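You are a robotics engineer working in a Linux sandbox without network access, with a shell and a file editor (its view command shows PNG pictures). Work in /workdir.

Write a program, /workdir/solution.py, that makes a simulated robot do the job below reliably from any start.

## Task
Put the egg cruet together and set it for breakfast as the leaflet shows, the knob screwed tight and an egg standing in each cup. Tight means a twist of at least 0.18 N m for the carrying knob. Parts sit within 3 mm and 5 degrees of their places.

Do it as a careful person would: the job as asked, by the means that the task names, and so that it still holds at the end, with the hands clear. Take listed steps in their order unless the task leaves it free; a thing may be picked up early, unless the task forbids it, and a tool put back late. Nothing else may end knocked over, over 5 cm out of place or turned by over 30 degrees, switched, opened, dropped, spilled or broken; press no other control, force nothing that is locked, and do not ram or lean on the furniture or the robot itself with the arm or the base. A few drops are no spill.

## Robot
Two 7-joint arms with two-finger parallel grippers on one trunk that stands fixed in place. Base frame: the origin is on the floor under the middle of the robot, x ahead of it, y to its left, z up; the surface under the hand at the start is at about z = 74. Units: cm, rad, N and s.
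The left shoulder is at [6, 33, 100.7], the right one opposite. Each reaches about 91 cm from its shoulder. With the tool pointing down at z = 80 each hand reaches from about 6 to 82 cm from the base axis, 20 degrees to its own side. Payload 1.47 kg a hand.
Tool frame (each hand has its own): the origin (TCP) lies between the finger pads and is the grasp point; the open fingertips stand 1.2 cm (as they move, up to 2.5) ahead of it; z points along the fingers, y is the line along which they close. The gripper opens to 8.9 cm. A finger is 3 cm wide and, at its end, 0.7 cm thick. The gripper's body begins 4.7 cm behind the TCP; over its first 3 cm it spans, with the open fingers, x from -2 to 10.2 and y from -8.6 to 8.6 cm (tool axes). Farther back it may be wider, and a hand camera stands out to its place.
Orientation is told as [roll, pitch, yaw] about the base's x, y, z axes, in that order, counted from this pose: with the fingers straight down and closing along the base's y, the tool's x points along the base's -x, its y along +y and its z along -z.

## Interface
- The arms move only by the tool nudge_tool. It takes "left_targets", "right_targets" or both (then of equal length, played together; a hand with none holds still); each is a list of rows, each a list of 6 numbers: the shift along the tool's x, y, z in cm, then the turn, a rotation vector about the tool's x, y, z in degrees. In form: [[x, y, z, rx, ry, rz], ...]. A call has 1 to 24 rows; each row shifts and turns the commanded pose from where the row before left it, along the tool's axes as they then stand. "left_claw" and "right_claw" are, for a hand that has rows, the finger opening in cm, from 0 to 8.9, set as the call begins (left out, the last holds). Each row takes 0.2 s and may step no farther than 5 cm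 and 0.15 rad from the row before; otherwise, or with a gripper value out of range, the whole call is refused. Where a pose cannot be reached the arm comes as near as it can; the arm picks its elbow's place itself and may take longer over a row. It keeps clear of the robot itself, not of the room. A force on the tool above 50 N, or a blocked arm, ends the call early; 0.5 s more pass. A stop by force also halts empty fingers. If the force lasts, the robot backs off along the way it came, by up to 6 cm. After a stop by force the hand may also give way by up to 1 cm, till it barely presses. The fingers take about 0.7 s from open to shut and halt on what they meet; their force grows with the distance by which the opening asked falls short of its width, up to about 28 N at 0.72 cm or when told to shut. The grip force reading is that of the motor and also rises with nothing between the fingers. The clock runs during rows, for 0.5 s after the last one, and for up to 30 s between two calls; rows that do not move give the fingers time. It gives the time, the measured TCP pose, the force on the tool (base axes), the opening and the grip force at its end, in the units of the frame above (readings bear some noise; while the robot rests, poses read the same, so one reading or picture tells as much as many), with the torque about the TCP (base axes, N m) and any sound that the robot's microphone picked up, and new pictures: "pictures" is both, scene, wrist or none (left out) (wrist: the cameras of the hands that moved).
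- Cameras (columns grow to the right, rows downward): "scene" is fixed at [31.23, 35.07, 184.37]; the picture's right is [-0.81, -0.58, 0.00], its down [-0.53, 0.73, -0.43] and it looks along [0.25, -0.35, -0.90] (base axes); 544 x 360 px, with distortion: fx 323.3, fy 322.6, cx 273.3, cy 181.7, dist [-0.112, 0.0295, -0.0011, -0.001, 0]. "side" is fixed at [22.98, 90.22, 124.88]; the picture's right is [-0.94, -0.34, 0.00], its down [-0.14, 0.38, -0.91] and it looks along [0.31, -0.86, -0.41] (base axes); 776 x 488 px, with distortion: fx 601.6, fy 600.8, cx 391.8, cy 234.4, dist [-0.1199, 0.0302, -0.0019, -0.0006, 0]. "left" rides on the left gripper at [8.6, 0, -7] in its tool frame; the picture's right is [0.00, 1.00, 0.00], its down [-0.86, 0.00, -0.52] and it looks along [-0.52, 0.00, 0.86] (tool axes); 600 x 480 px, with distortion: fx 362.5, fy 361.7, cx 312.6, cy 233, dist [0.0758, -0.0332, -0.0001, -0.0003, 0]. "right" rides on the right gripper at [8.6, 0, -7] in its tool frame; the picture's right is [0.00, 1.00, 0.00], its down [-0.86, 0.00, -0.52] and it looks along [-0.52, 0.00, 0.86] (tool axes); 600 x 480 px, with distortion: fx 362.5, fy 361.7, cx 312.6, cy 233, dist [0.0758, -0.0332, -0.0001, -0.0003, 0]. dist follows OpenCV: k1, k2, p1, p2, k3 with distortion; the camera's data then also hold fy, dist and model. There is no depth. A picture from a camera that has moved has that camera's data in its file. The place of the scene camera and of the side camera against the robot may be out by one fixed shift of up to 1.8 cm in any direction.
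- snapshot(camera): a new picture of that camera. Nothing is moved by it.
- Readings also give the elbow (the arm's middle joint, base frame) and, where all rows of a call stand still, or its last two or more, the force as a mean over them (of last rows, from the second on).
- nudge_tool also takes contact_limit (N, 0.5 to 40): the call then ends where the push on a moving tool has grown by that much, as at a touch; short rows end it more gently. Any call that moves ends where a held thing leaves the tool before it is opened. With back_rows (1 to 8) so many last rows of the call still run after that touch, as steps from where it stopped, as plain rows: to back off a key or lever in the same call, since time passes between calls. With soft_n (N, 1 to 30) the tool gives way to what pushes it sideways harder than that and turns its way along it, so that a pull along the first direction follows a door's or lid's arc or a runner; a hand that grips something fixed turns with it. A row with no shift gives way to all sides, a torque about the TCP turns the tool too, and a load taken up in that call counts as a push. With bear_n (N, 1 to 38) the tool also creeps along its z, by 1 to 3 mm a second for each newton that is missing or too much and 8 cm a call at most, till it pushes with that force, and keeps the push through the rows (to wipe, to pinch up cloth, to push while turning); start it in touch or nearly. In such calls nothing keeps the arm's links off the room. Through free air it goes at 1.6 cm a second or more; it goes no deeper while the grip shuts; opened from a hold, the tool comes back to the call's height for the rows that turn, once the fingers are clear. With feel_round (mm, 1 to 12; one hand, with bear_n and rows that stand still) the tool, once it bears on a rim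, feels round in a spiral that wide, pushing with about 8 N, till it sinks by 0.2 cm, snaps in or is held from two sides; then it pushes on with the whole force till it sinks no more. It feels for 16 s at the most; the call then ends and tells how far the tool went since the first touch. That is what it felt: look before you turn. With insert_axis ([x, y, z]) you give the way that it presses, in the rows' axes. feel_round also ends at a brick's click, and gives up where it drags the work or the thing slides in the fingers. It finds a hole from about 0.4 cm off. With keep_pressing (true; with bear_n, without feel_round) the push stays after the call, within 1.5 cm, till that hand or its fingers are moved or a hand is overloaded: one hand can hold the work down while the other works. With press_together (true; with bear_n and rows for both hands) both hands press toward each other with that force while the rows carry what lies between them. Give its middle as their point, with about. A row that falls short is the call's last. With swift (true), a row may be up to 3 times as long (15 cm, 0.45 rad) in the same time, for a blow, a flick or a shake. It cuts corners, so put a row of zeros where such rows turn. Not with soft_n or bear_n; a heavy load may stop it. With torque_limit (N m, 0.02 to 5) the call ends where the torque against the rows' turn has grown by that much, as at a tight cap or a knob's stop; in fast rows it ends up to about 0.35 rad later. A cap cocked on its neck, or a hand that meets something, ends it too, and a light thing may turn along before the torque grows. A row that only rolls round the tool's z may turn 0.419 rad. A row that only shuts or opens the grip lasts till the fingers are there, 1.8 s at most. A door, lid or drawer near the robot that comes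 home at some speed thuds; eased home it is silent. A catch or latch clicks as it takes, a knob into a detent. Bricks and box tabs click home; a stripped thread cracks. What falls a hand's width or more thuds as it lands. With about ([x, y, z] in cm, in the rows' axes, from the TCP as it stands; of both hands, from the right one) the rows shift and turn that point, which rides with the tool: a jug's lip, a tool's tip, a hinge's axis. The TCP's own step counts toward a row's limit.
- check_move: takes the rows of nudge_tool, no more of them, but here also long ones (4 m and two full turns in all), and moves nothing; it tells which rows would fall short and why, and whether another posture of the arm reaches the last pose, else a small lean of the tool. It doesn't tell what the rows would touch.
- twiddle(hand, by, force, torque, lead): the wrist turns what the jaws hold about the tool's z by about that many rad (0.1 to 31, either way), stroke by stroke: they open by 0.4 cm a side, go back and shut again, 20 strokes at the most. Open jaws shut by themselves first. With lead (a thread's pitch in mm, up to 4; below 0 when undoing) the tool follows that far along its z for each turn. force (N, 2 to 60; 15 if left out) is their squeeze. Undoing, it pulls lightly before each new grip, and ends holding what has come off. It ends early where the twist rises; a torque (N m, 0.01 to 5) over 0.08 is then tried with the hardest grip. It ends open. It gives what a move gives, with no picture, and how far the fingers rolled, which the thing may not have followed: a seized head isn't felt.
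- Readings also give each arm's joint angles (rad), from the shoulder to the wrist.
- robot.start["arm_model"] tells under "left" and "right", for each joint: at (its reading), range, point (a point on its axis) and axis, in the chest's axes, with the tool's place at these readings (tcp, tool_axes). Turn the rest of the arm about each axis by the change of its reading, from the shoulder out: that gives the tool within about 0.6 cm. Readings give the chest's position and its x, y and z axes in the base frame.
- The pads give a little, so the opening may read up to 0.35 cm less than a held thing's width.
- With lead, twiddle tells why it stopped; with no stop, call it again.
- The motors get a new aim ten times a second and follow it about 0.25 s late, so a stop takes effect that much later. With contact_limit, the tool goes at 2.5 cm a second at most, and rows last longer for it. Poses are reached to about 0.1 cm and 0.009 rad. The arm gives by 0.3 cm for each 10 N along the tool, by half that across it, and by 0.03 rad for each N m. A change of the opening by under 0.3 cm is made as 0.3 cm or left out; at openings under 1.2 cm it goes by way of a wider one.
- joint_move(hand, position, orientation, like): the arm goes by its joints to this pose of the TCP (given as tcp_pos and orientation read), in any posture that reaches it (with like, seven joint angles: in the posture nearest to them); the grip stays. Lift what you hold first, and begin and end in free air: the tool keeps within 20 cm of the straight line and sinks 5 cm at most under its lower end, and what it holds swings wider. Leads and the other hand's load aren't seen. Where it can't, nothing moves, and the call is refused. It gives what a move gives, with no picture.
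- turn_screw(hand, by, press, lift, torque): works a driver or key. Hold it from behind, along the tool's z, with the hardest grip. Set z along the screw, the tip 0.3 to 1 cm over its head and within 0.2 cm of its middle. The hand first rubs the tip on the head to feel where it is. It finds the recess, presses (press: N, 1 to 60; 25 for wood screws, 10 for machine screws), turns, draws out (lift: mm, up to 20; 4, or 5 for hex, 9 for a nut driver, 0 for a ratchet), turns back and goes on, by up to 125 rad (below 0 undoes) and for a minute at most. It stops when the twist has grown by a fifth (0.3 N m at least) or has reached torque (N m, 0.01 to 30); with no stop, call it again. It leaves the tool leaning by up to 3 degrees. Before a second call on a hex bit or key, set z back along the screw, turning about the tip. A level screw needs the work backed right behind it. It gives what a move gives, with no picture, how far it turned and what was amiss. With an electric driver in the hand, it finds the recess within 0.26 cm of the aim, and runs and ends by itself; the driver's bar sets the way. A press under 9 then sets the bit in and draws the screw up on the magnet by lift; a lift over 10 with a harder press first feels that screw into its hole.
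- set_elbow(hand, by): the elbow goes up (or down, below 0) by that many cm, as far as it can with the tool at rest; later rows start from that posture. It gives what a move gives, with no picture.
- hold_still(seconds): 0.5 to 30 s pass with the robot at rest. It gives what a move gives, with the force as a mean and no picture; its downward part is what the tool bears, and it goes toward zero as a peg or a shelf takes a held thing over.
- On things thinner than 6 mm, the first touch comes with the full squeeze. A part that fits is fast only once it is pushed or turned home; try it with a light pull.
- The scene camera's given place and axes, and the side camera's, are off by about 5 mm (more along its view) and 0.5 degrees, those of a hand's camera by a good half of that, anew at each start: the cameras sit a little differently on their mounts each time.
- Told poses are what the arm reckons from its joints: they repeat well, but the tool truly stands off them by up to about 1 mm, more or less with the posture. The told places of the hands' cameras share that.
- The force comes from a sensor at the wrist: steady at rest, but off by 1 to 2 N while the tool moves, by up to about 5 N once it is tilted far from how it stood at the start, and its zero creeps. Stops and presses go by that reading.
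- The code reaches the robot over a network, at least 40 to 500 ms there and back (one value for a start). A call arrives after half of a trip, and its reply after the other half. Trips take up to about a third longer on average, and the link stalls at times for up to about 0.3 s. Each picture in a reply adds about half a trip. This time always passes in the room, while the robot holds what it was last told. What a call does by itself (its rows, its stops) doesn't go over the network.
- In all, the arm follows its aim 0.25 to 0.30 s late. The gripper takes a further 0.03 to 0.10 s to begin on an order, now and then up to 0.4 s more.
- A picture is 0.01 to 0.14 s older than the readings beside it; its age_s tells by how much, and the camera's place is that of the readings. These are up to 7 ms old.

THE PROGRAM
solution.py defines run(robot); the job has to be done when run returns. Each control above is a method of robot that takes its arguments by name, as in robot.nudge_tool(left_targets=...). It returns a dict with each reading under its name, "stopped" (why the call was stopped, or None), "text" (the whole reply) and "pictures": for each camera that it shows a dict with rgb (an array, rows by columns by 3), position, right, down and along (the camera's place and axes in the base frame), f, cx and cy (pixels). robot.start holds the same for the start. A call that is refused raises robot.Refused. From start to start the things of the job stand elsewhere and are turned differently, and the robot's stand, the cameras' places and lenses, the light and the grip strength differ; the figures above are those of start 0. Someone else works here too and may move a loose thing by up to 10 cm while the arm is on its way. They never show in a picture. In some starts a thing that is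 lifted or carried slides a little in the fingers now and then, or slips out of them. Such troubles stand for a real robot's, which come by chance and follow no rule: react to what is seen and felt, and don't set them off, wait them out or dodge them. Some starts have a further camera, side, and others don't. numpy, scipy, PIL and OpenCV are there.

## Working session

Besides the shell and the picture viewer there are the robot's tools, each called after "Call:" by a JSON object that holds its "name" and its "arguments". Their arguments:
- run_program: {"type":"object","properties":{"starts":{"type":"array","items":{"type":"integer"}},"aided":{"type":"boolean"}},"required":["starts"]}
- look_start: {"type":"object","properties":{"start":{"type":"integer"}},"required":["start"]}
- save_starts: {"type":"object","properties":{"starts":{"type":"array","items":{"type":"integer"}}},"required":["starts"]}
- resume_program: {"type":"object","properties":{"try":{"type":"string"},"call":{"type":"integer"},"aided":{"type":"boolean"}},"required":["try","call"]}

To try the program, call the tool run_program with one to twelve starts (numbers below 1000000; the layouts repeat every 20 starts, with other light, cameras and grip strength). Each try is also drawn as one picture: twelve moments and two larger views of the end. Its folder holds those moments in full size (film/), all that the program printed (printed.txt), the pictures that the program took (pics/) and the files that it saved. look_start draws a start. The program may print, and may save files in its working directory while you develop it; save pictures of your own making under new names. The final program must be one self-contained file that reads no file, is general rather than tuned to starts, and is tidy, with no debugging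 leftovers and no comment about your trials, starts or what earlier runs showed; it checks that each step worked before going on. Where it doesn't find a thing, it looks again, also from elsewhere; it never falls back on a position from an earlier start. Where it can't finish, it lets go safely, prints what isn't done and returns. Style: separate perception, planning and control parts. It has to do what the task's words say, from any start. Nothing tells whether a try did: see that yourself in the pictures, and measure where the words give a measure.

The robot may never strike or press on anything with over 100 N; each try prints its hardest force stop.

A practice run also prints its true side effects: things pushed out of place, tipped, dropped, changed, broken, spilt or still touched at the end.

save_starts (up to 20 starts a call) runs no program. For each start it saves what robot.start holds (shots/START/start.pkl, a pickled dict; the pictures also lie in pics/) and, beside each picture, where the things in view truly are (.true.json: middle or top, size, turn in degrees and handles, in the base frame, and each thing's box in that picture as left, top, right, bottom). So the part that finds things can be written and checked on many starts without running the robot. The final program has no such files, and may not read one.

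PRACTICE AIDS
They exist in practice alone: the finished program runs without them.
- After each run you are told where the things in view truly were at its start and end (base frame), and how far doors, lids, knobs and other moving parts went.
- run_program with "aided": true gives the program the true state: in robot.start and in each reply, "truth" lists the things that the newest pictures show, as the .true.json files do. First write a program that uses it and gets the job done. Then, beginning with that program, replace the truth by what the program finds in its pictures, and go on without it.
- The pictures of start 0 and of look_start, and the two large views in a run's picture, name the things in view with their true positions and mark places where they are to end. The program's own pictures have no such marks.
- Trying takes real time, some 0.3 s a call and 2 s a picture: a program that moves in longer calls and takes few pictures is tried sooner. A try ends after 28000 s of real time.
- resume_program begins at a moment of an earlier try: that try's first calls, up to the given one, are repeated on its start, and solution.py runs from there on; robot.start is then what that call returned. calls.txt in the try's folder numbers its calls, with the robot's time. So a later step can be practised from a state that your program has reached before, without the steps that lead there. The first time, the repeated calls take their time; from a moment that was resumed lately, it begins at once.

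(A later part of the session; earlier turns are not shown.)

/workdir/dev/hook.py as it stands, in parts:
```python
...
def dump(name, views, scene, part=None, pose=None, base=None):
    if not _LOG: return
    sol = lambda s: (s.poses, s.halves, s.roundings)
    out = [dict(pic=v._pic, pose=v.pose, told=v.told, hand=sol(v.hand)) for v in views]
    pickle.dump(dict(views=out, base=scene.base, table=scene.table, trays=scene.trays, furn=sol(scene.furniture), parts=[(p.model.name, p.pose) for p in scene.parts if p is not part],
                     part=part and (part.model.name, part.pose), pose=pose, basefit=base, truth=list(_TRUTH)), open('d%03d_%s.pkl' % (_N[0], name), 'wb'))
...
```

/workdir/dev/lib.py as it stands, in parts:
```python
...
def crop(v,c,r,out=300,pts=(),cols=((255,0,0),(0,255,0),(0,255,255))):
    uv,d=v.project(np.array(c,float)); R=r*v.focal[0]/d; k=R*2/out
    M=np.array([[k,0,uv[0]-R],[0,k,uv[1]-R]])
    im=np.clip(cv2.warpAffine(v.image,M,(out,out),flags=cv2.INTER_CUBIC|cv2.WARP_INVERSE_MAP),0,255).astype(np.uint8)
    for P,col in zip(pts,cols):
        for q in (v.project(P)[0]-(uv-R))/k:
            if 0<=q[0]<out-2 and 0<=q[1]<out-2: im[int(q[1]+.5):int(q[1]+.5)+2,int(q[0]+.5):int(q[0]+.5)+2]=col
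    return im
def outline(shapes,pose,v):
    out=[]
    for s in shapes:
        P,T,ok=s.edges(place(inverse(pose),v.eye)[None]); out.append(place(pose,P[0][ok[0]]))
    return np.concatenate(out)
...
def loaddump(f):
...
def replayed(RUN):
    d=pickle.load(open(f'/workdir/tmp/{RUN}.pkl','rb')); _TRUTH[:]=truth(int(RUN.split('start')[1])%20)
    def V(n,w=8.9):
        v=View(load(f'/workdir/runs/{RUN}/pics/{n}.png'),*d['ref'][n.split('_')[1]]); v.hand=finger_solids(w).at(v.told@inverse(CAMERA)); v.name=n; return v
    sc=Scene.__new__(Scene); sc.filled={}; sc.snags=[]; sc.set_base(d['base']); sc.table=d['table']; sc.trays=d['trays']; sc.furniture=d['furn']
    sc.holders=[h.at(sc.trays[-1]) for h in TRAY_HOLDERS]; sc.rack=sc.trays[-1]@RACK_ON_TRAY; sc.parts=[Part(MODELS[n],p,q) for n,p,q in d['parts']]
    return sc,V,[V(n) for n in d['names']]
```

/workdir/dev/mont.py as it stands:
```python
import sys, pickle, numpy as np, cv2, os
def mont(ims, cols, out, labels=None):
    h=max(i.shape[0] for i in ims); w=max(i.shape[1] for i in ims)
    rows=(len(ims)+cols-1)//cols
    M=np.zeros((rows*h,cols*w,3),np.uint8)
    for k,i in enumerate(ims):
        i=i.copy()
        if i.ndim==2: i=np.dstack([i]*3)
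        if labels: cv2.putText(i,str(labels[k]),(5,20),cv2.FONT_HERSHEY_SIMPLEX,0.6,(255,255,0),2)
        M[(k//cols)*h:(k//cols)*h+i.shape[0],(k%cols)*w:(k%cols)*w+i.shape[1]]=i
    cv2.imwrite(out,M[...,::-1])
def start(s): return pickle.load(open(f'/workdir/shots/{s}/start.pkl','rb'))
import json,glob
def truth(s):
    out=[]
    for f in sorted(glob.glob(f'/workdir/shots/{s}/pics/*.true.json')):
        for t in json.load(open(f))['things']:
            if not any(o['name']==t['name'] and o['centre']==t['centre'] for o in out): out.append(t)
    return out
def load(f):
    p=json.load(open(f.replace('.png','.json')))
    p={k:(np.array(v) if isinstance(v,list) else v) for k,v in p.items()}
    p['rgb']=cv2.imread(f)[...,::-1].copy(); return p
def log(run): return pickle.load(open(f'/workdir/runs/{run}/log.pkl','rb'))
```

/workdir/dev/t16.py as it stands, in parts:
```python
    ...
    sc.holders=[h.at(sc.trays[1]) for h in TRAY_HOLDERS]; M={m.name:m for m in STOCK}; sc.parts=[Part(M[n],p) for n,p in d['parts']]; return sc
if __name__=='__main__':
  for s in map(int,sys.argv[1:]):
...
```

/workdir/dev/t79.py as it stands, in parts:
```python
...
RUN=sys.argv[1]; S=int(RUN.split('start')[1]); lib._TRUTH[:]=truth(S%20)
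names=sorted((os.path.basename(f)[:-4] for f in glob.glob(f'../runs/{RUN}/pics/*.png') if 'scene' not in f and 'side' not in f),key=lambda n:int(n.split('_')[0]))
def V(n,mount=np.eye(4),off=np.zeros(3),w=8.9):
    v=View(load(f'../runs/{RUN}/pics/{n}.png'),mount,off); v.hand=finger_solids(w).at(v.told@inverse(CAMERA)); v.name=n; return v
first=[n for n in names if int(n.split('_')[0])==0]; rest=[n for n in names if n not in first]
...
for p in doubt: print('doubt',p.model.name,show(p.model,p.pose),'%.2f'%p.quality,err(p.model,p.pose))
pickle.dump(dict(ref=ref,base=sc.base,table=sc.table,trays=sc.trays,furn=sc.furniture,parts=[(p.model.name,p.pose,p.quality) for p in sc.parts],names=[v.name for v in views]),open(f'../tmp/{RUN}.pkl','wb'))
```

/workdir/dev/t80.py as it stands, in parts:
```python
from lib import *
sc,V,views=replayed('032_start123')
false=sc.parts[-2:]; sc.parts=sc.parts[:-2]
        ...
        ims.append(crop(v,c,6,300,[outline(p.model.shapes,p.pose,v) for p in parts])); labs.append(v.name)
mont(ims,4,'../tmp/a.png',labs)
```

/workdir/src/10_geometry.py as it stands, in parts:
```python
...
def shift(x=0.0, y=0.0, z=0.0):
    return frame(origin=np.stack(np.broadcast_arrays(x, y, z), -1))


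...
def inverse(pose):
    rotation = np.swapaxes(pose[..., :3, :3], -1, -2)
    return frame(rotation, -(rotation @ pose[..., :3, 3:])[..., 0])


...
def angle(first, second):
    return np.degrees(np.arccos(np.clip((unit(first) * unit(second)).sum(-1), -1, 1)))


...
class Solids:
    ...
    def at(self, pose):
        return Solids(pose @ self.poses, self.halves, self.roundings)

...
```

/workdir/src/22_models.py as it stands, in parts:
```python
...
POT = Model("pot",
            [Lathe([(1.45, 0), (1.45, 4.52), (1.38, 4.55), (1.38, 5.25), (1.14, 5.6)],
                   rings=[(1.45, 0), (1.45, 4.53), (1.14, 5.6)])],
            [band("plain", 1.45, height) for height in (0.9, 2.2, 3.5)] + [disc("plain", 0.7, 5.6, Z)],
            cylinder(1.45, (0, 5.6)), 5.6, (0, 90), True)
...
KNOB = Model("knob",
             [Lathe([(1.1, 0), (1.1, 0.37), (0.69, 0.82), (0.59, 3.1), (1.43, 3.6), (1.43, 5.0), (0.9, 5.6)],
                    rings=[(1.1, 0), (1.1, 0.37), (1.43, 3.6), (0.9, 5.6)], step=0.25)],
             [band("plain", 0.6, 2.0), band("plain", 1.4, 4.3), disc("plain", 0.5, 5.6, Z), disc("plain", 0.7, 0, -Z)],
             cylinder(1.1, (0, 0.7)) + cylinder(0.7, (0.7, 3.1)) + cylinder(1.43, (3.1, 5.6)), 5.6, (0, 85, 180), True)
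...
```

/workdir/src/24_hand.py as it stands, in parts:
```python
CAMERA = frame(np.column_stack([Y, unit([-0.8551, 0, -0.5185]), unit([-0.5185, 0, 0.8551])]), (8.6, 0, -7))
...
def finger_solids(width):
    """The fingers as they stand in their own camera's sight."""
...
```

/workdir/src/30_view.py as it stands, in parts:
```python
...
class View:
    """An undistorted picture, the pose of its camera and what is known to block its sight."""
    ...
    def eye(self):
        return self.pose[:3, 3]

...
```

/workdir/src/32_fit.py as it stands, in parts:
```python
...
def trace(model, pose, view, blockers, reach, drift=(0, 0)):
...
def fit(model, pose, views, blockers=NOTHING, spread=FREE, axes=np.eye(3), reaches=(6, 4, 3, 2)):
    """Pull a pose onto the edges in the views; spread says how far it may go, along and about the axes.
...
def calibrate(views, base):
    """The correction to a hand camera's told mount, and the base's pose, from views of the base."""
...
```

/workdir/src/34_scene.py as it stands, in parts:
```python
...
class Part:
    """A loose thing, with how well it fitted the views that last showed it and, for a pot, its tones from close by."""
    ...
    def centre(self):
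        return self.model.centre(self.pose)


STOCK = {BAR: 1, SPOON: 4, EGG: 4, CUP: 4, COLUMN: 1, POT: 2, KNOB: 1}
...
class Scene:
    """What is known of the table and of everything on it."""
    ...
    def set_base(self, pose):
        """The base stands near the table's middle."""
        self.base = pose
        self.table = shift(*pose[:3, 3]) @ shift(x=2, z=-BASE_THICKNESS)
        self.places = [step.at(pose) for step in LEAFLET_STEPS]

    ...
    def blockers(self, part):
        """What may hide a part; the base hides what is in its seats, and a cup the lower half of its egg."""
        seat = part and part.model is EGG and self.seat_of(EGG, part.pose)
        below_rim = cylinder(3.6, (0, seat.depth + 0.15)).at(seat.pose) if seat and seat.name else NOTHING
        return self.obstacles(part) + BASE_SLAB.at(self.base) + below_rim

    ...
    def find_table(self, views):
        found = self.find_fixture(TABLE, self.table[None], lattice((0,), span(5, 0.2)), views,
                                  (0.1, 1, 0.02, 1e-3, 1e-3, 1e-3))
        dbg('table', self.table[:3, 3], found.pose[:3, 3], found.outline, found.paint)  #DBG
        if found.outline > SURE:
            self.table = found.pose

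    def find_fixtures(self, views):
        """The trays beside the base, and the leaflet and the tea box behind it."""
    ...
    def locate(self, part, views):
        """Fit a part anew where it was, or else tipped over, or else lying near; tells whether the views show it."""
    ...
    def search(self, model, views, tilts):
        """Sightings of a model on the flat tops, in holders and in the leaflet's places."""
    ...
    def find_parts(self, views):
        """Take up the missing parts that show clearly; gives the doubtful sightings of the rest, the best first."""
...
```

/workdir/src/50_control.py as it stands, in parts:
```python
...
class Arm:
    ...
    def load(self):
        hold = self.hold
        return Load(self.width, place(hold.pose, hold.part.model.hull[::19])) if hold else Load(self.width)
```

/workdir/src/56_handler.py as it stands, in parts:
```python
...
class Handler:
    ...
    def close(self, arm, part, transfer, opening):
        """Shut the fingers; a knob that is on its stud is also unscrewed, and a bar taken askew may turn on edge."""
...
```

View /workdir/tmp/a.png

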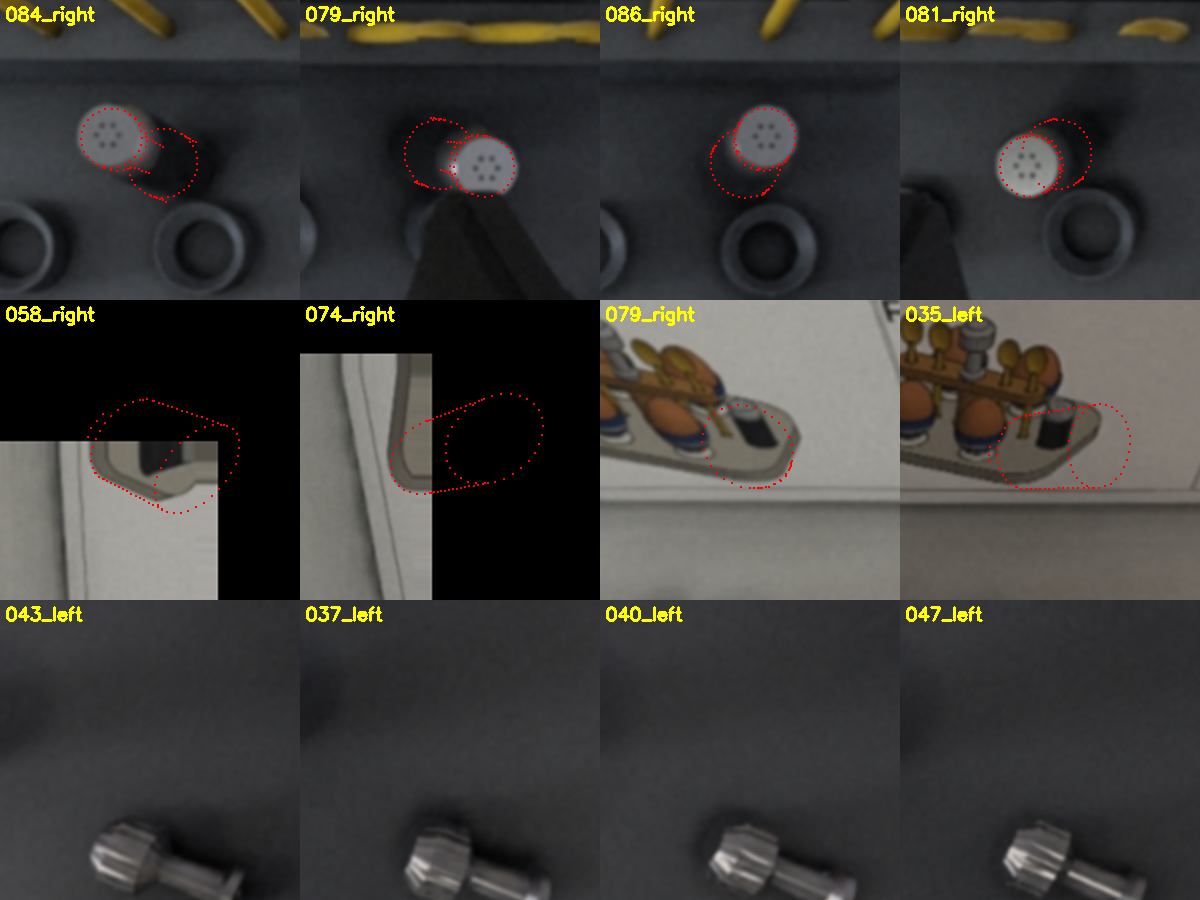

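```bash
cd /workdir/dev; nproc; free -g | head -2; cat > t81.py <<'E'
from lib import *
import os,sys,lib
from multiprocessing import Pool
def one(RUN):
  try:
    lib.VERBOSE=False
    S=int(RUN.split('start')[1])
    names=sorted((os.path.basename(f)[:-4] for f in glob.glob(f'../runs/{RUN}/pics/*.png') if 'scene' not in f and 'side' not in f),key=lambda n:int(n.split('_')[0]))
    def V(n,mount=np.eye(4),off=np.zeros(3),w=8.9):
        v=View(load(f'../runs/{RUN}/pics/{n}.png'),mount,off); v.hand=finger_solids(w).at(v.told@inverse(CAMERA)); v.name=n; return v
    first=[n for n in names if int(n.split('_')[0])==0]; rest=[n for n in names if n not in first]
    sc=Scene([V(n) for n in first])
    if not sc.base_seen: return RUN,'no base'
    ref={}; views=[]; k=0
    for hand in ('left','right'):
        mine=[]
        while rest[k].endswith(hand) and len(mine)<12: mine.append(rest[k]); k+=1
        if len(mine)<12: return RUN,'short %d'%len(mine)
        vs=[V(n) for n in mine[:-6]]
        mount,base,used=calibrate(vs,sc.base)
        if hand=='left': sc.set_base(base)
        off=(sc.base-base)[:3,3]; ref[hand]=(mount,off)
        views+=[V(n,mount,off) for n in [mine[1],mine[-7]]+mine[-6:]]
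    sc.find_table(views); sc.find_fixtures(views)
    sc.find_parts(views)
    pickle.dump(dict(ref=ref,base=sc.base,table=sc.table,trays=sc.trays,furn=sc.furniture,parts=[(p.model.name,p.pose,p.quality) for p in sc.parts],names=[v.name for v in views]),open(f'../tmp/{RUN}.pkl','wb'))
    return RUN,'white %.0f '%np.mean([v.white for v in views])+' '.join('%s:%s'%(m.name[:3],','.join('%.0f'%(100*p.quality) for p in sc.parts if p.model is m)) for m in STOCK)
  except Exception as e: return RUN,repr(e)
if __name__=='__main__':
    runs=[os.path.basename(r) for r in sorted(glob.glob('../runs/0*')) if int(os.path.basename(r)[:3])>=18]
    with Pool(int(sys.argv[1])) as p:
        for r in p.imap(one,runs): print(*r,flush=True)
E
OMP_NUM_THREADS=1 OPENBLAS_NUM_THREADS=1 timeout 570 python t81.py $(nproc)
```

```text
2
               total        used        free      shared  buff/cache   available
Mem:               3           0           3           0           0           3
018_start1 white 140 spo:77 spo:76,69,67,67 egg:97,96,92,91 cup:64,57,57,54 col:69 pot:74,56 kno:
018_start10 white 171 spo:82 spo:78,72,68,63 egg:97,96,93,91 cup:73,70,70,54 col:72 pot:81,68 kno:54
018_start11 white 152 spo:90 spo:72,68,65,63 egg:95,94,89,87 cup:74,74,70,53 col:82 pot:70,55 kno:53
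018_start14 white 136 spo:82 spo:75,72,70,69 egg:95,94,91,87 cup:73,68,65,60 col:78 pot:79,52 kno:58
018_start16 white 161 spo:86 spo:74,72,69,68 egg:92,91,90,90 cup:71,70,65,61 col:71 pot:77,74 kno:57
018_start17 white 166 spo:85 spo:70,67,66,64 egg:92,91,88,88 cup:73,72,71,71 col:77 pot:67,64 kno:50
018_start19 white 140 spo:86 spo:69,66,65,64 egg:97,95,91,90 cup:72,68,65,57 col:73 pot:75,58 kno:
018_start3 white 145 spo:88 spo:69,68,67,66 egg:93,87,87,87 cup:78,74,74,58 col:73 pot:67 kno:52
018_start4 white 169 spo:83 spo:73,66,66,64 egg:93,91,87,82 cup:73,72,72,69 col:70 pot:72,58 kno:57
018_start6 white 146 spo:83 spo:73,71,70,70 egg:96,95,90,90 cup:67,64,63,62 col:73 pot:80,52 kno:
018_start7 white 158 spo:88 spo:68,67,66,65 egg:94,91,90,87 cup:73,71,70,65 col:80 pot:77 kno:54
018_start9 white 141 spo:82 spo:74,65,63,63 egg:97,93,90,87 cup:70,70,64,53 col:75 pot:76 kno:51
019_start10 white 171 spo:81 spo:78,73,69,64 egg:97,96,93,90 cup:74,71,70,53 col:72 pot:81,68 kno:50
019_start11 white 150 spo:89 spo:74,68,66,66 egg:95,94,89,86 cup:74,74,73,54 col:80 pot:68,55 kno:53
019_start16 white 162 spo:85 spo:74,71,69,69 egg:93,91,90,90 cup:72,71,64,59 col:71 pot:77,74 kno:57
019_start17 white 166 spo:85 spo:70,67,65,64 egg:93,92,88,88 cup:73,72,69,69 col:77 pot:66,66 kno:51
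019_start7 white 158 spo:89 spo:66,66,64,63 egg:94,90,90,87 cup:73,72,68,64 col:81 pot:77 kno:53
020_start10 white 171 spo:82 spo:77,73,68,63 egg:97,96,93,90 cup:72,70,69,55 col:71 pot:81,67 kno:51
020_start12 white 166 spo:81 spo:75,71,68,67 egg:95,94,89,88 cup:65,65,61,60 col:71 pot:79,53 kno:
020_start19 white 141 spo:85 spo:70,67,67,65 egg:97,95,92,90 cup:73,70,68,57 col:72 pot:77,59 kno:
020_start5 white 148 spo:78 spo:68,66,66,65 egg:94,93,87,86 cup:67,63,62,50 col:65 pot:69 kno:52
020_start8 white 153 spo:81 spo:71,67,66,65 egg:95,89,87,87 cup:75,74,69,68 col:75 pot:77,52 kno:
020_start9 white 137 spo:82 spo:73,65,62,61 egg:97,93,89,86 cup:71,70,65,53 col:74 pot:76 kno:52
021_start12 white 166 spo:81 spo:75,72,69,68 egg:96,94,89,88 cup:67,64,61,60 col:71 pot:80,55 kno:55
021_start40 white 158 spo:88 spo:72,70,70,69 egg:96,91,89,87 cup:71,69,67,66 col:71 pot:80,53 kno:61
021_start42 white 144 spo:86 spo:73,68,67,65 egg:95,92,89,86 cup:71,71,70,69 col:72 pot:77,62 kno:55
021_start53 white 154 spo:77 spo:75,74,72,69 egg:95,94,94,90 cup:67,66,63,61 col:76 pot:80,59 kno:54
021_start55 white 158 spo:74 spo:72,68,67,65 egg:92,91,89,86 cup:65,65,58 col:67 pot:79,55 kno:54
021_start58 white 149 spo:79 spo:68,68,67,66 egg:95,91,90,80 cup:64,62,59,59 col:66 pot:67,52 kno:52
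022_start60 white 155 spo:89 spo:71,71,68,66 egg:96,92,90,87 cup:71,69,64,64 col:76 pot:81,59 kno:60
022_start62 white 176 spo:83 spo:77,73,70,69 egg:97,94,93,89 cup:69,66,63,63 col:69 pot:79,65 kno:55
022_start69 white 146 spo:83 spo:74,66,65,65 egg:97,95,90,90 cup:68,67,63,51 col:76 pot:81,59 kno:52
022_start71 white 149 spo:88 spo:74,66,65,65 egg:95,92,89,88 cup:67,66,65,53 col:85 pot:66,63 kno:
022_start73 white 151 spo:86 spo:72,70,69,66 egg:94,91,91,88 cup:73,72,68,66 col:83 pot:76,53 kno:53
022_start75 white 145 spo:82 spo:70,69,67,63 egg:95,91,88,88 cup:70,69,64,53 col:75 pot:83,55 kno:57
023_start61 short 11
023_start63 short 11
023_start64 short 11
023_start66 short 11
023_start70 short 11
023_start71 white 147 spo:87 spo:73,68,67,67 egg:94,92,86,86 cup:71,64,63,56 col:77 pot:67,62 kno:
024_start83 white 151 spo:86 spo:74,71,70,68 egg:96,92,91,89 cup:71,63,63,62 col:72 pot:75,50 kno:
024_start85 white 154 spo:83 spo:71,66,66,61 egg:94,94,87,87 cup:74,71,69,58 col:72 pot:67 kno:56
024_start87 white 151 spo:86 spo:72,67,66,64 egg:97,90,90,88 cup:71,70,69,67 col:78 pot:81,52 kno:
024_start94 white 150 spo:77 spo:74,67,65,65 egg:91,91,89,78 cup:64,63,63,54 col:73 pot:73,51 kno:
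024_start96 white 149 spo:91 spo:75,74,69,69 egg:94,92,91,90 cup:76,74,67,64 col:73 pot:77,67 kno:58
024_start97 white 140 spo:84 spo:74,71,69,67 egg:97,95,92,91 cup:75,72,71,69 col:73 pot:72,50 kno:53
025_start84 white 160 spo:82 spo:73,69,68,68 egg:96,95,88,85 cup:72,71,69,67 col:76 pot:75,73 kno:54
025_start88 white 156 spo:76 spo:71,69,68,64 egg:95,89,88,86 cup:69,67,63,61 col:74 pot:80,53 kno:
025_start89 white 178 spo:83 spo:74,72,71,70 egg:97,95,92,89 cup:70,68,65,53 col:77 pot:80,52 kno:56
025_start92 white 158 spo:89 spo:74,72,71,69 egg:96,92,89,89 cup:75,73,72,71 col:85 pot:78 kno:58
025_start98 white 174 spo:89 spo:75,72,70,69 egg:98,95,94,91 cup:70,69,69,65 col:69 pot:73,54 kno:60
025_start99 white 151 spo:84 spo:72,69,68,66 egg:96,88,88,87 cup:73,73,71,56 col:74 pot:76,51 kno:
026_start100 white 135 spo:91 spo:70,70,69,69 egg:96,89,89,86 cup:72,72,69,68 col:75 pot:82 kno:58
026_start101 white 158 spo:83 spo:71,68,67,64 egg:97,95,91,89 cup:72,71,68,67 col:77 pot:69,56 kno:
026_start102 white 155 spo:85 spo:75,68,67,64 egg:96,93,91,89 cup:72,68,66,63 col:70 pot:77,64 kno:55
026_start106 white 153 spo:85 spo:72,72,69,67 egg:96,94,92,87 cup:69,65,65,63 col:71 pot:79,52 kno:
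026_start110 short 11
026_start118 white 157 spo:91 spo:69,68,64,62 egg:94,90,86,86 cup:72,70,70,63 col:72 pot:67,51 kno:55
027_start103 white 181 spo:85 spo:73,70,68,67 egg:97,92,91,90 cup:75,71,68,58 col:76 pot:73,56 kno:
027_start111 white 152 spo:81 spo:70,67,65,64 egg:94,93,88,85 cup:66,66,65,53 col:83 pot:67,61 kno:
```

```bash
cd /workdir/dev; cat > t82.py <<'E'
import glob,re,collections
import numpy as np
Q=collections.defaultdict(list)
for f in sorted(glob.glob('../runs/0*/log.txt')):
    if int(f[8:11])<18: continue
    for l in open(f):
        m=re.search(r'\] locate (knob|pot|cup|column|spoon bar|spoon|egg) \[(.*?)\] t(\d+) h\S+ q (\S+) (\S+) (\S+)(?: ERR \[(.*?)\])?',l)
        if not m: continue
        o,p,s=map(float,m.group(4,5,6)); q=o*(0.3+0.7*p)*min(1,0.5+s)
        c=np.array(m.group(2).split(),float); e=np.linalg.norm(np.array(m.group(7).split(),float)) if m.group(7) else 0
        Q[m.group(1)].append((q,e,f[8:-8],l.split()[0][1:],c,m.group(3)))
for k,v in Q.items():
    t=np.array([x[0] for x in v if x[1]<1.5]); print(k,len(t),np.percentile(t,[0,1,5,25,50,95]).round(2))
    for x in sorted(v,key=lambda x:x[0]):
        if x[1]>=1.5 or x[0]<0.5: print('    %.2f err %.1f'%x[:2],*x[2:]) if k in('knob','pot','cup','column') else 0
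E
python t82.py | head -120
cat > t83.py <<'E'
from lib import *
import lib
sc,V,views=replayed('032_start123')
false=sc.parts[-2:]; sc.parts=sc.parts[:-2]
ims=[];labs=[]
for names in (('222_left','227_left'),('267_right','270_right'),('305_right','310_right'),('337_left','341_left'),('345_left','349_left')):
    try: vs=[V(n) for n in names]
    except Exception as e: print(e); continue
    for m,pose in ((KNOB,false[0].pose),(POT,shift(68.81,-23.62,77.53-2.8))):
        p=Part(m,pose.copy()); print(names,m.name,sc.locate(p,vs))
    for v in vs: ims.append(crop(v,p.centre,6,240,[outline(POT.shapes,p.pose,v)])); labs.append(v.name)
mont(ims,5,'../tmp/a.png',labs)
E
python t83.py
```

```text
knob 377 [0.06 0.14 0.2  0.4  0.55 0.71]
    0.06 err 0.0 022_start71 246 [40.22 -0.91 76.82] 0
    0.10 err 0.0 027_start103 223 [55.67 32.44 76.52] 78
    0.10 err 0.0 027_start113 196 [45.99 12.05 75.81] 76
    0.13 err 0.0 018_start9 95 [ 59.98 -22.6   77.22] 168
    0.14 err 0.0 022_start75 229 [60.5  -1.55 84.82] 4
    0.14 err 0.0 022_start75 296 [57.72 -3.93 84.95] 2
    0.15 err 0.0 018_start9 107 [ 60.51 -31.29  77.45] 149
    0.15 err 0.0 019_start10 101 [62.43  9.63 77.88] 34
    0.16 err 0.0 022_start71 255 [96.76 32.81 75.77] 132
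    0.16 err 0.0 022_start71 584 [97.73 32.94 76.15] 125
    0.17 err 0.0 022_start71 351 [96.22 41.42 75.47] 121
    0.19 err 0.0 019_start10 96 [57.04 -7.4  76.54] 173
    0.19 err 0.0 018_start1 107 [67.7   5.53 77.54] 34
    0.19 err 0.0 018_start10 86 [70.41 27.51 78.1 ] 10
    0.19 err 0.0 018_start19 106 [68.85  3.99 78.72] 39
    0.19 err 0.0 018_start9 91 [ 52.47 -30.52  77.33] 152
    0.19 err 0.0 018_start1 95 [ 65.14 -16.44  77.33] 172
    0.20 err 0.0 018_start10 98 [56.82 -7.35 76.65] 178
    0.20 err 0.0 018_start10 92 [ 49.59 -17.37  77.27] 147
    0.20 err 0.0 019_start11 88 [ 51.11 -20.59  77.24] 148
    0.20 err 0.0 019_start7 108 [62.08  4.5  78.11] 30
    0.20 err 0.0 025_start99 87 [ 57.73 -15.05  77.09] 166
    0.20 err 0.0 019_start7 101 [79.7  12.44 77.83] 26
    0.21 err 0.0 018_start19 93 [63.32 11.08 78.6 ] 0
    0.21 err 0.0 018_start3 106 [63.99 10.51 78.16] 177
    0.21 err 0.0 018_start6 86 [ 58.64 -18.02  76.98] 160
    0.21 err 0.0 018_start7 132 [ 61.26 -11.8   77.8 ] 178
    0.21 err 0.0 019_start10 106 [71.65 27.91 78.17] 171
    0.21 err 0.0 019_start11 104 [57.96 16.24 78.84] 0
    0.21 err 0.0 020_start19 98 [67.41  4.57 77.85] 38
    0.21 err 0.0 020_start9 94 [ 51.21 -30.73  76.99] 146
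    0.21 err 0.0 019_start11 111 [ 61.38 -11.28  77.29] 150
    0.22 err 0.0 018_start6 98 [65.96  2.77 78.38] 39
    0.23 err 0.0 018_start19 86 [ 57.74 -24.29  77.73] 155
    0.23 err 0.0 018_start3 100 [ 65.28 -16.52  77.12] 171
    0.23 err 0.0 018_start9 100 [59.44 36.26 76.79] 173
    0.23 err 0.0 019_start11 97 [58.75 26.8  77.9 ] 174
    0.24 err 0.0 018_start10 102 [62.94  7.58 77.52] 34
    0.24 err 0.0 018_start7 138 [62.13  6.04 78.95] 35
    0.24 err 0.0 020_start9 105 [57.82 -9.78 78.41] 34
    0.24 err 0.0 021_start58 102 [58.95 -9.97 78.32] 152
    0.24 err 0.0 022_start71 264 [54.82  6.4  77.73] 158
    0.24 err 0.0 025_start99 103 [56.91  5.41 78.23] 30
    0.25 err 0.0 018_start1 102 [83.57 20.01 75.76] 74
    0.25 err 0.0 018_start7 100 [71.56 23.57 77.14] 155
    0.25 err 0.0 019_start10 90 [ 48.97 -16.16  77.51] 154
    0.25 err 0.0 020_start10 101 [71.5  28.73 77.8 ] 152
    0.26 err 0.0 018_start19 99 [77.78 21.02 76.32] 92
    0.26 err 0.0 018_start3 112 [ 66.69 -24.73  76.23] 110
    0.26 err 0.0 019_start7 95 [71.19 23.64 77.58] 151
    0.26 err 0.0 020_start19 92 [77.21 21.26 76.25] 93
    0.26 err 0.0 020_start8 96 [ 54.   -30.33  77.58] 125
    0.26 err 0.0 021_start58 98 [63.74 -0.1  77.66] 41
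    0.26 err 0.0 022_start71 593 [54.48  6.95 78.58] 152
    0.27 err 0.0 018_start6 102 [58.45 40.03 76.03] 87
    0.27 err 0.0 020_start10 89 [ 48.88 -16.31  77.71] 150
    0.27 err 0.0 020_start9 99 [58.36 35.59 77.04] 118
    0.27 err 0.0 028_start501 83 [ 64.46 -16.08  77.09] 143
    0.27 err 0.0 021_start58 94 [54.01 17.05 76.12] 100
    0.27 err 0.0 022_start71 344 [54.26  6.38 78.3 ] 151
    0.27 err 0.0 022_start71 677 [54.15  6.3  78.57] 151
    0.28 err 0.0 018_start6 92 [63.01 -0.12 77.88] 36
    0.28 err 0.0 020_start19 86 [76.85 21.88 79.25] 31
    0.28 err 0.0 022_start71 358 [59.36 16.82 76.74] 149
    0.29 err 0.0 020_start12 92 [54.11 21.12 75.7 ] 86
    0.29 err 0.0 020_start19 103 [ 58.15 -24.95  77.23] 127
    0.29 err 0.0 020_start5 103 [75.71 16.92 75.33] 71
    0.29 err 0.0 020_start5 107 [ 52.06 -22.92  77.25] 140
    0.29 err 0.0 025_start99 96 [ 57.7  -24.35  77.12] 144
    0.30 err 0.0 020_start10 108 [ 58.54 -14.53  77.62] 144
    0.30 err 0.0 021_start55 116 [78.97 -1.9  77.11] 26
    0.30 err 0.0 022_start71 602 [77.23 -9.59 75.71] 89
    0.30 err 0.0 022_start71 752 [53.77  6.34 78.56] 39
    0.31 err 0.0 018_start1 79 [85.65  8.   77.74] 152
    0.31 err 0.0 020_start10 95 [56.83 -6.09 76.75] 150
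    0.31 err 0.0 020_start12 96 [ 58.21 -24.49  76.93] 45
    0.31 err 0.0 020_start8 100 [ 61.05 -21.25  77.13] 36
    0.31 err 0.0 021_start58 88 [ 60.04 -22.54  77.01] 47
    0.31 err 0.0 022_start71 506 [53.39  5.02 77.75] 68
    0.31 err 0.0 023_start63 74 [ 68.92 -23.6   77.62] 178
    0.31 err 0.0 025_start99 92 [ 65.08 -22.38  77.47] 139
    0.32 err 0.0 021_start55 104 [ 51.95 -20.99  78.42] 31
    0.33 err 0.0 018_start3 87 [ 68.99 -23.59  77.67] 178
    0.33 err 0.0 019_start7 116 [80.41 10.54 76.26] 9
    0.33 err 0.0 022_start71 80 [ 61.14 -12.93  77.46] 140
    0.33 err 0.0 028_start503 80 [ 69.02 -23.85  77.66] 179
    0.34 err 0.0 022_start71 757 [54.57  4.39 77.59] 59
    0.34 err 0.0 020_start9 90 [ 53.12 -21.26  77.38] 141
    0.34 err 0.0 021_start55 97 [ 60.19 -20.77  77.99] 34
    0.35 err 0.0 020_start12 79 [ 59.   -17.86  77.52] 140
    0.35 err 0.0 020_start5 95 [ 61.05 -23.09  77.59] 142
    0.35 err 0.0 022_start71 431 [53.36  5.07 77.85] 65
    0.36 err 0.0 022_start71 830 [53.34  5.06 77.87] 65
    0.37 err 0.0 020_start5 90 [80.8   6.91 77.19] 125
    0.40 err 0.0 020_start12 85 [84.04 13.31 76.48] 17
    0.40 err 0.0 021_start55 111 [81.   -0.96 77.69] 84
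    0.41 err 0.0 018_start3 79 [57.81 34.04 76.11] 83
    0.41 err 0.0 018_start7 108 [ 72.87 -10.06  77.6 ] 178
    0.41 err 0.0 019_start10 81 [72.9  28.4  75.92] 69
    0.42 err 0.0 018_start3 360 [58.06 33.64 76.41] 89
    0.43 err 0.0 020_start10 81 [72.87 28.41 76.09] 69
    0.43 err 0.0 020_start5 166 [75.8  16.81 75.36] 85
    0.43 err 0.0 021_start58 81 [55.43 16.28 76.35] 81
    0.44 err 0.0 018_start1 88 [80.72 21.01 75.37] 86
    0.44 err 0.0 018_start17 138 [68.94 23.4  75.89] 72
    0.44 err 0.0 019_start11 83 [58.69 28.2  76.5 ] 84
    0.45 err 0.0 018_start1 172 [80.74 21.   75.33] 86
    0.45 err 0.0 018_start10 81 [72.91 28.38 75.89] 69
    0.45 err 0.0 020_start12 104 [52.32 20.5  75.84] 103
    0.45 err 0.0 021_start58 158 [55.96 17.11 76.23] 84
    0.46 err 0.0 018_start19 80 [77.24 21.37 76.16] 87
    0.46 err 0.0 019_start7 89 [71.1  22.46 75.9 ] 72
    0.46 err 0.0 020_start19 80 [77.25 21.37 76.1 ] 86
    0.46 err 0.0 020_start8 86 [81.38  1.38 77.07] 57
    0.46 err 0.0 020_start8 91 [81.54  3.17 77.2 ] 71
    0.46 err 0.0 021_start53 136 [67.89 26.87 76.21] 87
    0.46 err 0.0 024_start94 139 [54.77 41.35 76.18] 85
    0.47 err 0.0 018_start19 170 [76.53 21.73 76.16] 87
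    0.47 err 0.0 018_start3 224 [58.23 34.01 76.35] 83
tipped [ 68.4  -22.78  78.26] t177 h84 0.32 [ 70.22 -26.42  77.86] t63 h111 0.56
locate knob [ 70.22 -26.42  77.86] t63 h111 q 0.56 1.00 1.0 
('222_left', '227_left') knob True
locate pot [ 69.05 -24.03  77.53] t0 h178 q 0.61 1.00 1.0 ERR [ 0.05 -0.33 -0.17] truth tilt 0
('222_left', '227_left') pot True
tipped [ 69.14 -23.85  77.56] t178 h-23 0.35 [ 70.43 -24.35  78.12] t41 h167 0.66
locate knob [ 70.43 -24.35  78.12] t41 h167 q 0.66 1.00 1.0 
('267_right', '270_right') knob True
locate pot [ 69.05 -23.78  77.53] t0 h-88 q 0.59 1.00 1.0 ERR [ 0.05 -0.08 -0.17] truth tilt 0
('267_right', '270_right') pot True
tipped [ 68.55 -23.32  78.03] t168 h151 0.32 [ 68.31 -22.99  78.58] t161 h-81 0.36
near [ 64.83 -22.89  77.78] t143 h-100 0.33
locate knob [ 68.55 -23.32  78.03] t168 h151 q 0.32 1.00 0.6 
('305_right', '310_right') knob False
tipped [ 68.9  -23.9   77.53] t0 h18 0.52 [ 69.1  -24.01  77.86] t34 h-38 0.35
locate pot [ 68.9  -23.9   77.53] t0 h18 q 0.52 1.00 0.6 ERR [-0.1  -0.2  -0.17] truth tilt 0
('305_right', '310_right') pot True
tipped [ 68.63 -23.33  77.9 ] t169 h113 0.33 [ 69.95 -25.95  78.05] t59 h115 0.54
locate knob [ 69.95 -25.95  78.05] t59 h115 q 0.54 1.00 1.0 
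('337_left', '341_left') knob True
locate pot [ 69.04 -24.05  77.53] t0 h171 q 0.65 1.00 1.0 ERR [ 0.04 -0.35 -0.17] truth tilt 0
('337_left', '341_left') pot True
tipped [ 68.83 -23.75  77.54] t179 h-128 0.31 [ 70.94 -23.86  77.19] t141 h3 0.23
near [ 68.83 -23.75  77.54] t179 h-128 0.32
locate knob [ 68.83 -23.75  77.54] t179 h-128 q 0.31 1.00 2.0 
('345_left', '349_left') knob False
tipped [ 69.01 -23.77  77.54] t0 h-15 0.48 [ 71.23 -23.99  77.93] t49 h175 0.39
near [ 69.   -23.77  77.54] t0 h-5 0.47
locate pot [ 69.01 -23.77  77.54] t0 h-15 q 0.49 0.99 2.0 ERR [ 0.01 -0.07 -0.16] truth tilt 0
('345_left', '349_left') pot TrueTraceback (most recent call last):
  File "/workdir/dev/t82.py", line 15, in <module>
    if x[1]>=1.5 or x[0]<0.5: print('    %.2f err %.1f'%x[:2],*x[2:]) if k in('knob','pot','cup','column') else 0
                              ~~~~~^^^^^^^^^^^^^^^^^^^^^^^^^^^^^^^^^^
BrokenPipeError: [Errno 32] Broken pipe
```

```bash
cd /workdir/dev; cat > t84.py <<'E'
from lib import *
import lib,re,os
lib.VERBOSE=False
out=[]
for f in sorted(glob.glob('../runs/0*/log.txt')):
    if int(f[8:11])<18: continue
    for l in open(f):
        m=re.search(r'\] locate (knob|pot) \[(.*?)\] t(\d+) h\S+ q (\S+) (\S+) (\S+)',l)
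        if not m: continue
        n=int(l.split()[0][1:]); g=f[:-7]+'d%03d_inspect.pkl'%n
        if os.path.exists(g): out.append((m.group(1),g,np.array(m.group(2).split(),float),int(m.group(3)),float(m.group(4))*(0.3+0.7*float(m.group(5))),float(m.group(6))))
pickle.dump(out,open('../tmp/close.pkl','wb')); print(len(out),sum(o[0]=='knob' for o in out))
ims=[];labs=[]
sel=[o for o in out if o[0]=='knob' and 65<o[3]<100 and o[2][1]>14 and o[2][2]<76.6 and 0.4<o[4]<0.48]
seenruns=set()
for o in sel:
    s=o[1].split('/')[2].split('start')[1]
    if s in seenruns or len(ims)>=20: continue
    seenruns.add(s)
    views,sc,part,d=loaddump(o[1]); sc.parts.append(part); sc.locate(part,views)
    for v in views[:2]:
        t=trace(KNOB,part.pose,v,sc.blockers(part),2); on=t.sureness*np.exp(-0.5*(t.offsets/1.1)**2)>0.4
        ims.append(crop(v,part.centre,3.8,310,[t.points[~on],t.points[on]])); labs.append('%s %.2f'%(s,part.quality))
mont([np.clip(255*(i/255)**0.75,0,255).astype(np.uint8) for i in ims],4,'../tmp/a.png',labs)
E
python t84.py; sed -n 1,60p ../src/20_shapes.py
```

```text
760 377
# ======================================================================================
# Models: what the things look like and the room they take
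# ======================================================================================
# A shape tells, for eyes given in its own frame, the edges that a camera sees there:
# points, tangents and which of them show.


class Lathe:
    """A turned shape: a profile of (radius, height) points and the rings that show on it."""

    def __init__(self, profile, rings=(), step=0.3):
        self.profile = np.array(profile, float)
        samples, normals = [], []
        for start, end in zip(self.profile, self.profile[1:]):
            count = max(1, int(round(np.linalg.norm(end - start) / step)))
            samples += [start + (end - start) * (k + 0.5) / count for k in range(count)]
            normals += [unit([end[1] - start[1], start[0] - end[0]])] * count
        self.samples, self.normals = np.array(samples), np.array(normals)
        circles = [rounded_outline(radius, radius, radius, step) for radius, _ in rings]
        self.ring_points = np.concatenate([np.zeros((0, 3))] + [c[0] + r[1] * Z for c, r in zip(circles, rings)])
        self.ring_tangents = np.cross(Z, np.concatenate([np.zeros((0, 3))] + [c[1] for c in circles]))

    def radius(self, heights):
        return np.interp(heights, self.profile[:, 1], self.profile[:, 0], left=0, right=0)

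    def edges(self, eyes):
        (radius, height), (outward, upward) = np.tile(self.samples.T, 2), np.tile(self.normals.T, 2)
        cosine = (radius - upward * (eyes[:, 2:] - height) / np.maximum(outward, 1e-3)) \
            / np.maximum(np.hypot(eyes[:, :1], eyes[:, 1:2]), 1e-3)
        bearing = np.arctan2(eyes[:, 1:2], eyes[:, :1]) \
            + np.repeat([1, -1], len(self.samples)) * np.arccos(np.clip(cosine, -1, 1))
        radial = np.stack([np.cos(bearing), np.sin(bearing), 0 * bearing], -1)
        points = radial * radius[:, None] + np.outer(height, Z)
        tangents = unit(np.cross(radial * outward[:, None] + np.outer(upward, Z), eyes[:, None] - points))
        repeat = (len(eyes), 1, 1)
        points = np.concatenate([points, np.tile(self.ring_points, repeat)], 1)
        tangents = np.concatenate([tangents, np.tile(self.ring_tangents, repeat)], 1)
        exists = np.concatenate([np.abs(cosine) < 1, np.ones((len(eyes), len(self.ring_points)), bool)], 1)
        return points, tangents, exists & ~self.hides(points, eyes)

    def hides(self, points, eyes):
        steps = np.array([0.1, 0.25, 0.5, 0.8, 1.2, 1.7, 2.3, 3.0, 3.8, 4.7])
        probes = points + steps[:, None, None, None] * unit(eyes[:, None] - points)
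        return (np.hypot(probes[..., 0], probes[..., 1]) < self.radius(probes[..., 2]) - 0.02).any(0)


class Ovoid:
    """A smooth egg shape on the z axis; taper narrows its top, flatness squashes it along x."""

    def __init__(self, radius, bottom, top, taper=0.0, flatness=1.0, count=48):
        latitude = np.linspace(-np.pi / 2, np.pi / 2, 91)
        self.centre = Z * (bottom + top) / 2
        self.radii = radius * np.cos(latitude) * (1 - taper * np.sin(latitude))
        self.heights = (top - bottom) / 2 * np.sin(latitude)
        self.slopes = np.arctan2(-np.gradient(self.radii), np.gradient(self.heights))
        self.scale = np.array([flatness, 1, 1])
        self.bearings = np.linspace(0, 2 * np.pi, count, endpoint=False)[:, None]

    def edges(self, eyes):
        eyes = ((eyes - self.centre) / self.scale)[:, None]
```

View /workdir/tmp/a.png

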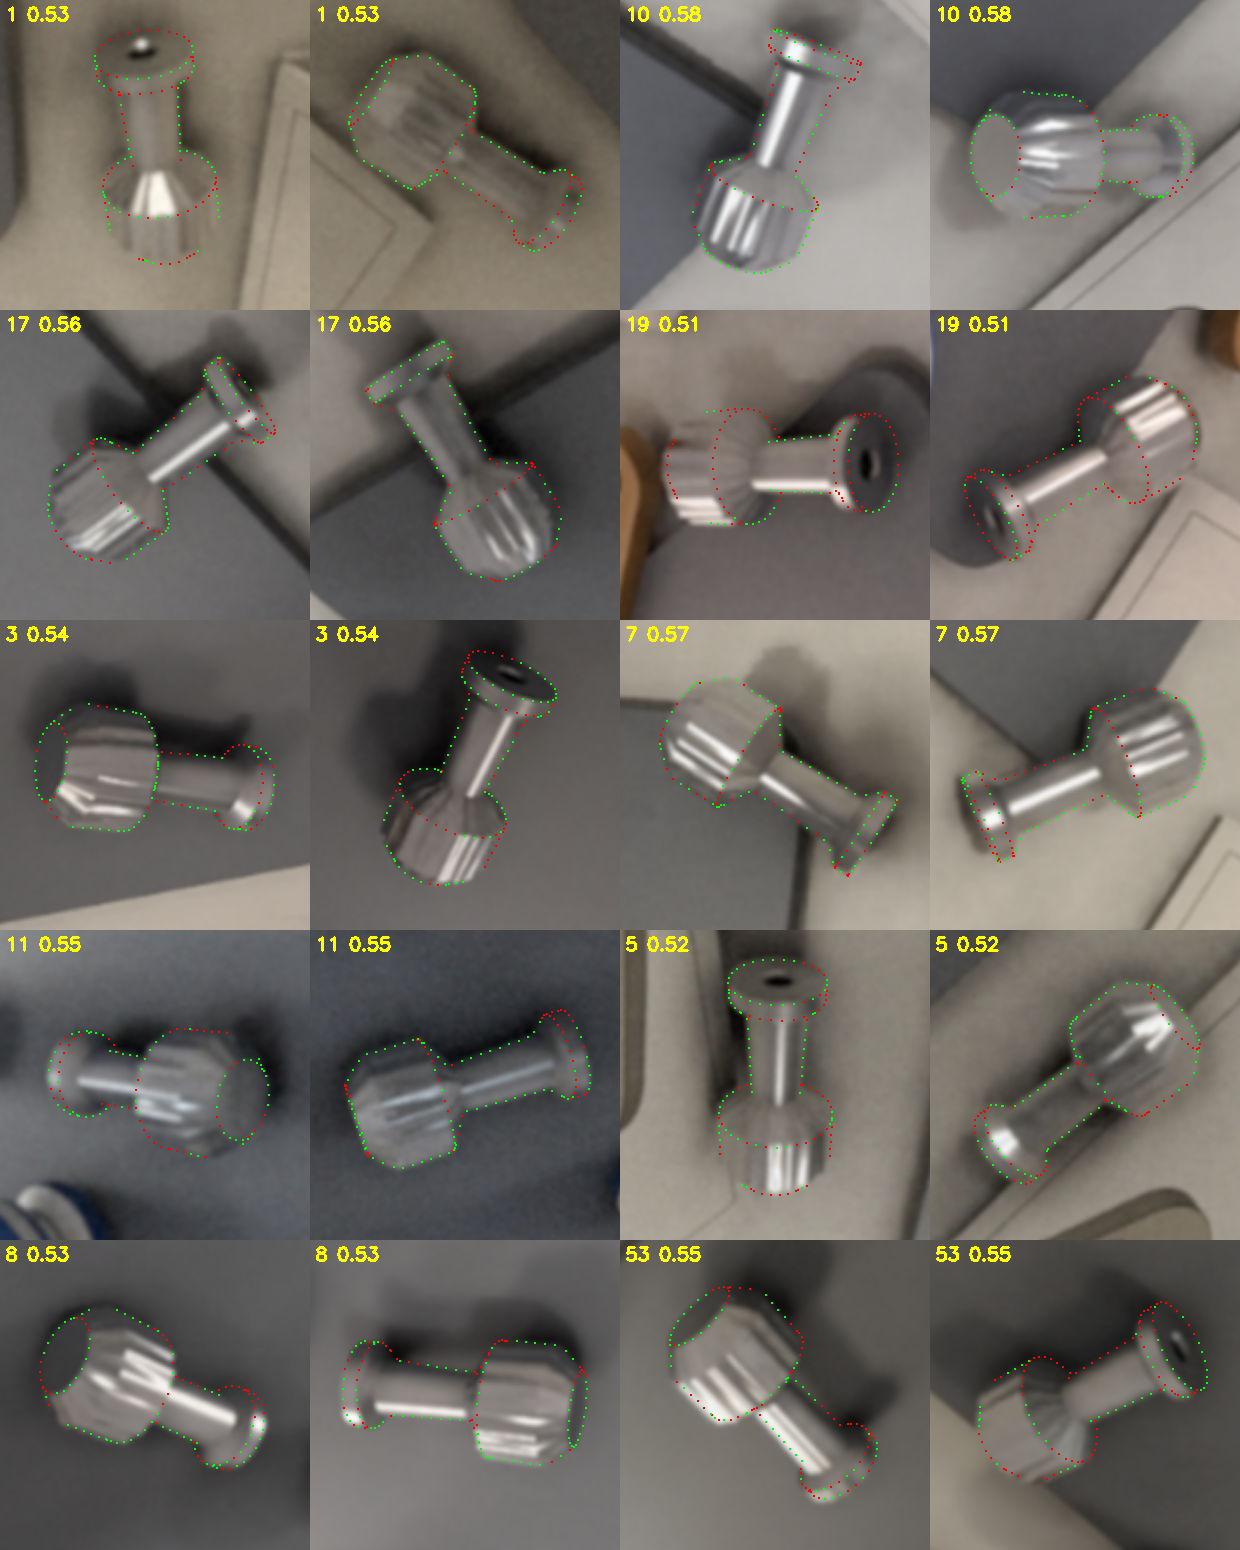

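```bash
cd /workdir/dev; cat > t85.py <<'E'
from lib import *
import lib,os
from multiprocessing import Pool
lib.VERBOSE=False
def one(o):
    try:
        views,sc,part,d=loaddump(o[1]); sc.parts.append(part); before=part.pose.copy()
        ok=sc.locate(part,views) if True else 0
        f=fit(part.model,part.pose,views,sc.blockers(part),reaches=(2,))
        each=[fit(part.model,part.pose,[v],sc.blockers(part),(1e-3,)*6,reaches=(2,)) for v in views]
        e=min([np.linalg.norm(t['centre']-part.centre) for t in d['truth'] if t['name'].endswith(part.model.name)],default=-1)
        return o[0],o[1][8:-12],ok,part.quality,part.centre,angle(part.pose[:3,2],Z),f.sight,[x.outline for x in each],e,np.linalg.norm(part.centre-part.model.centre(before)),part.pose,sc.base
    except Exception as e: return None
if __name__=='__main__':
    out=[o for o in pickle.load(open('../tmp/close.pkl','rb')) if o[4]<0.56 and not 'start71' in o[1]]
    print(len(out),flush=True)
    with Pool(2) as p: res=[r for r in p.map(one,out,4) if r]
    pickle.dump(res,open('../tmp/close2.pkl','wb'))
E
OMP_NUM_THREADS=1 OPENBLAS_NUM_THREADS=1 timeout 575 python t85.py
```

```text
236
```

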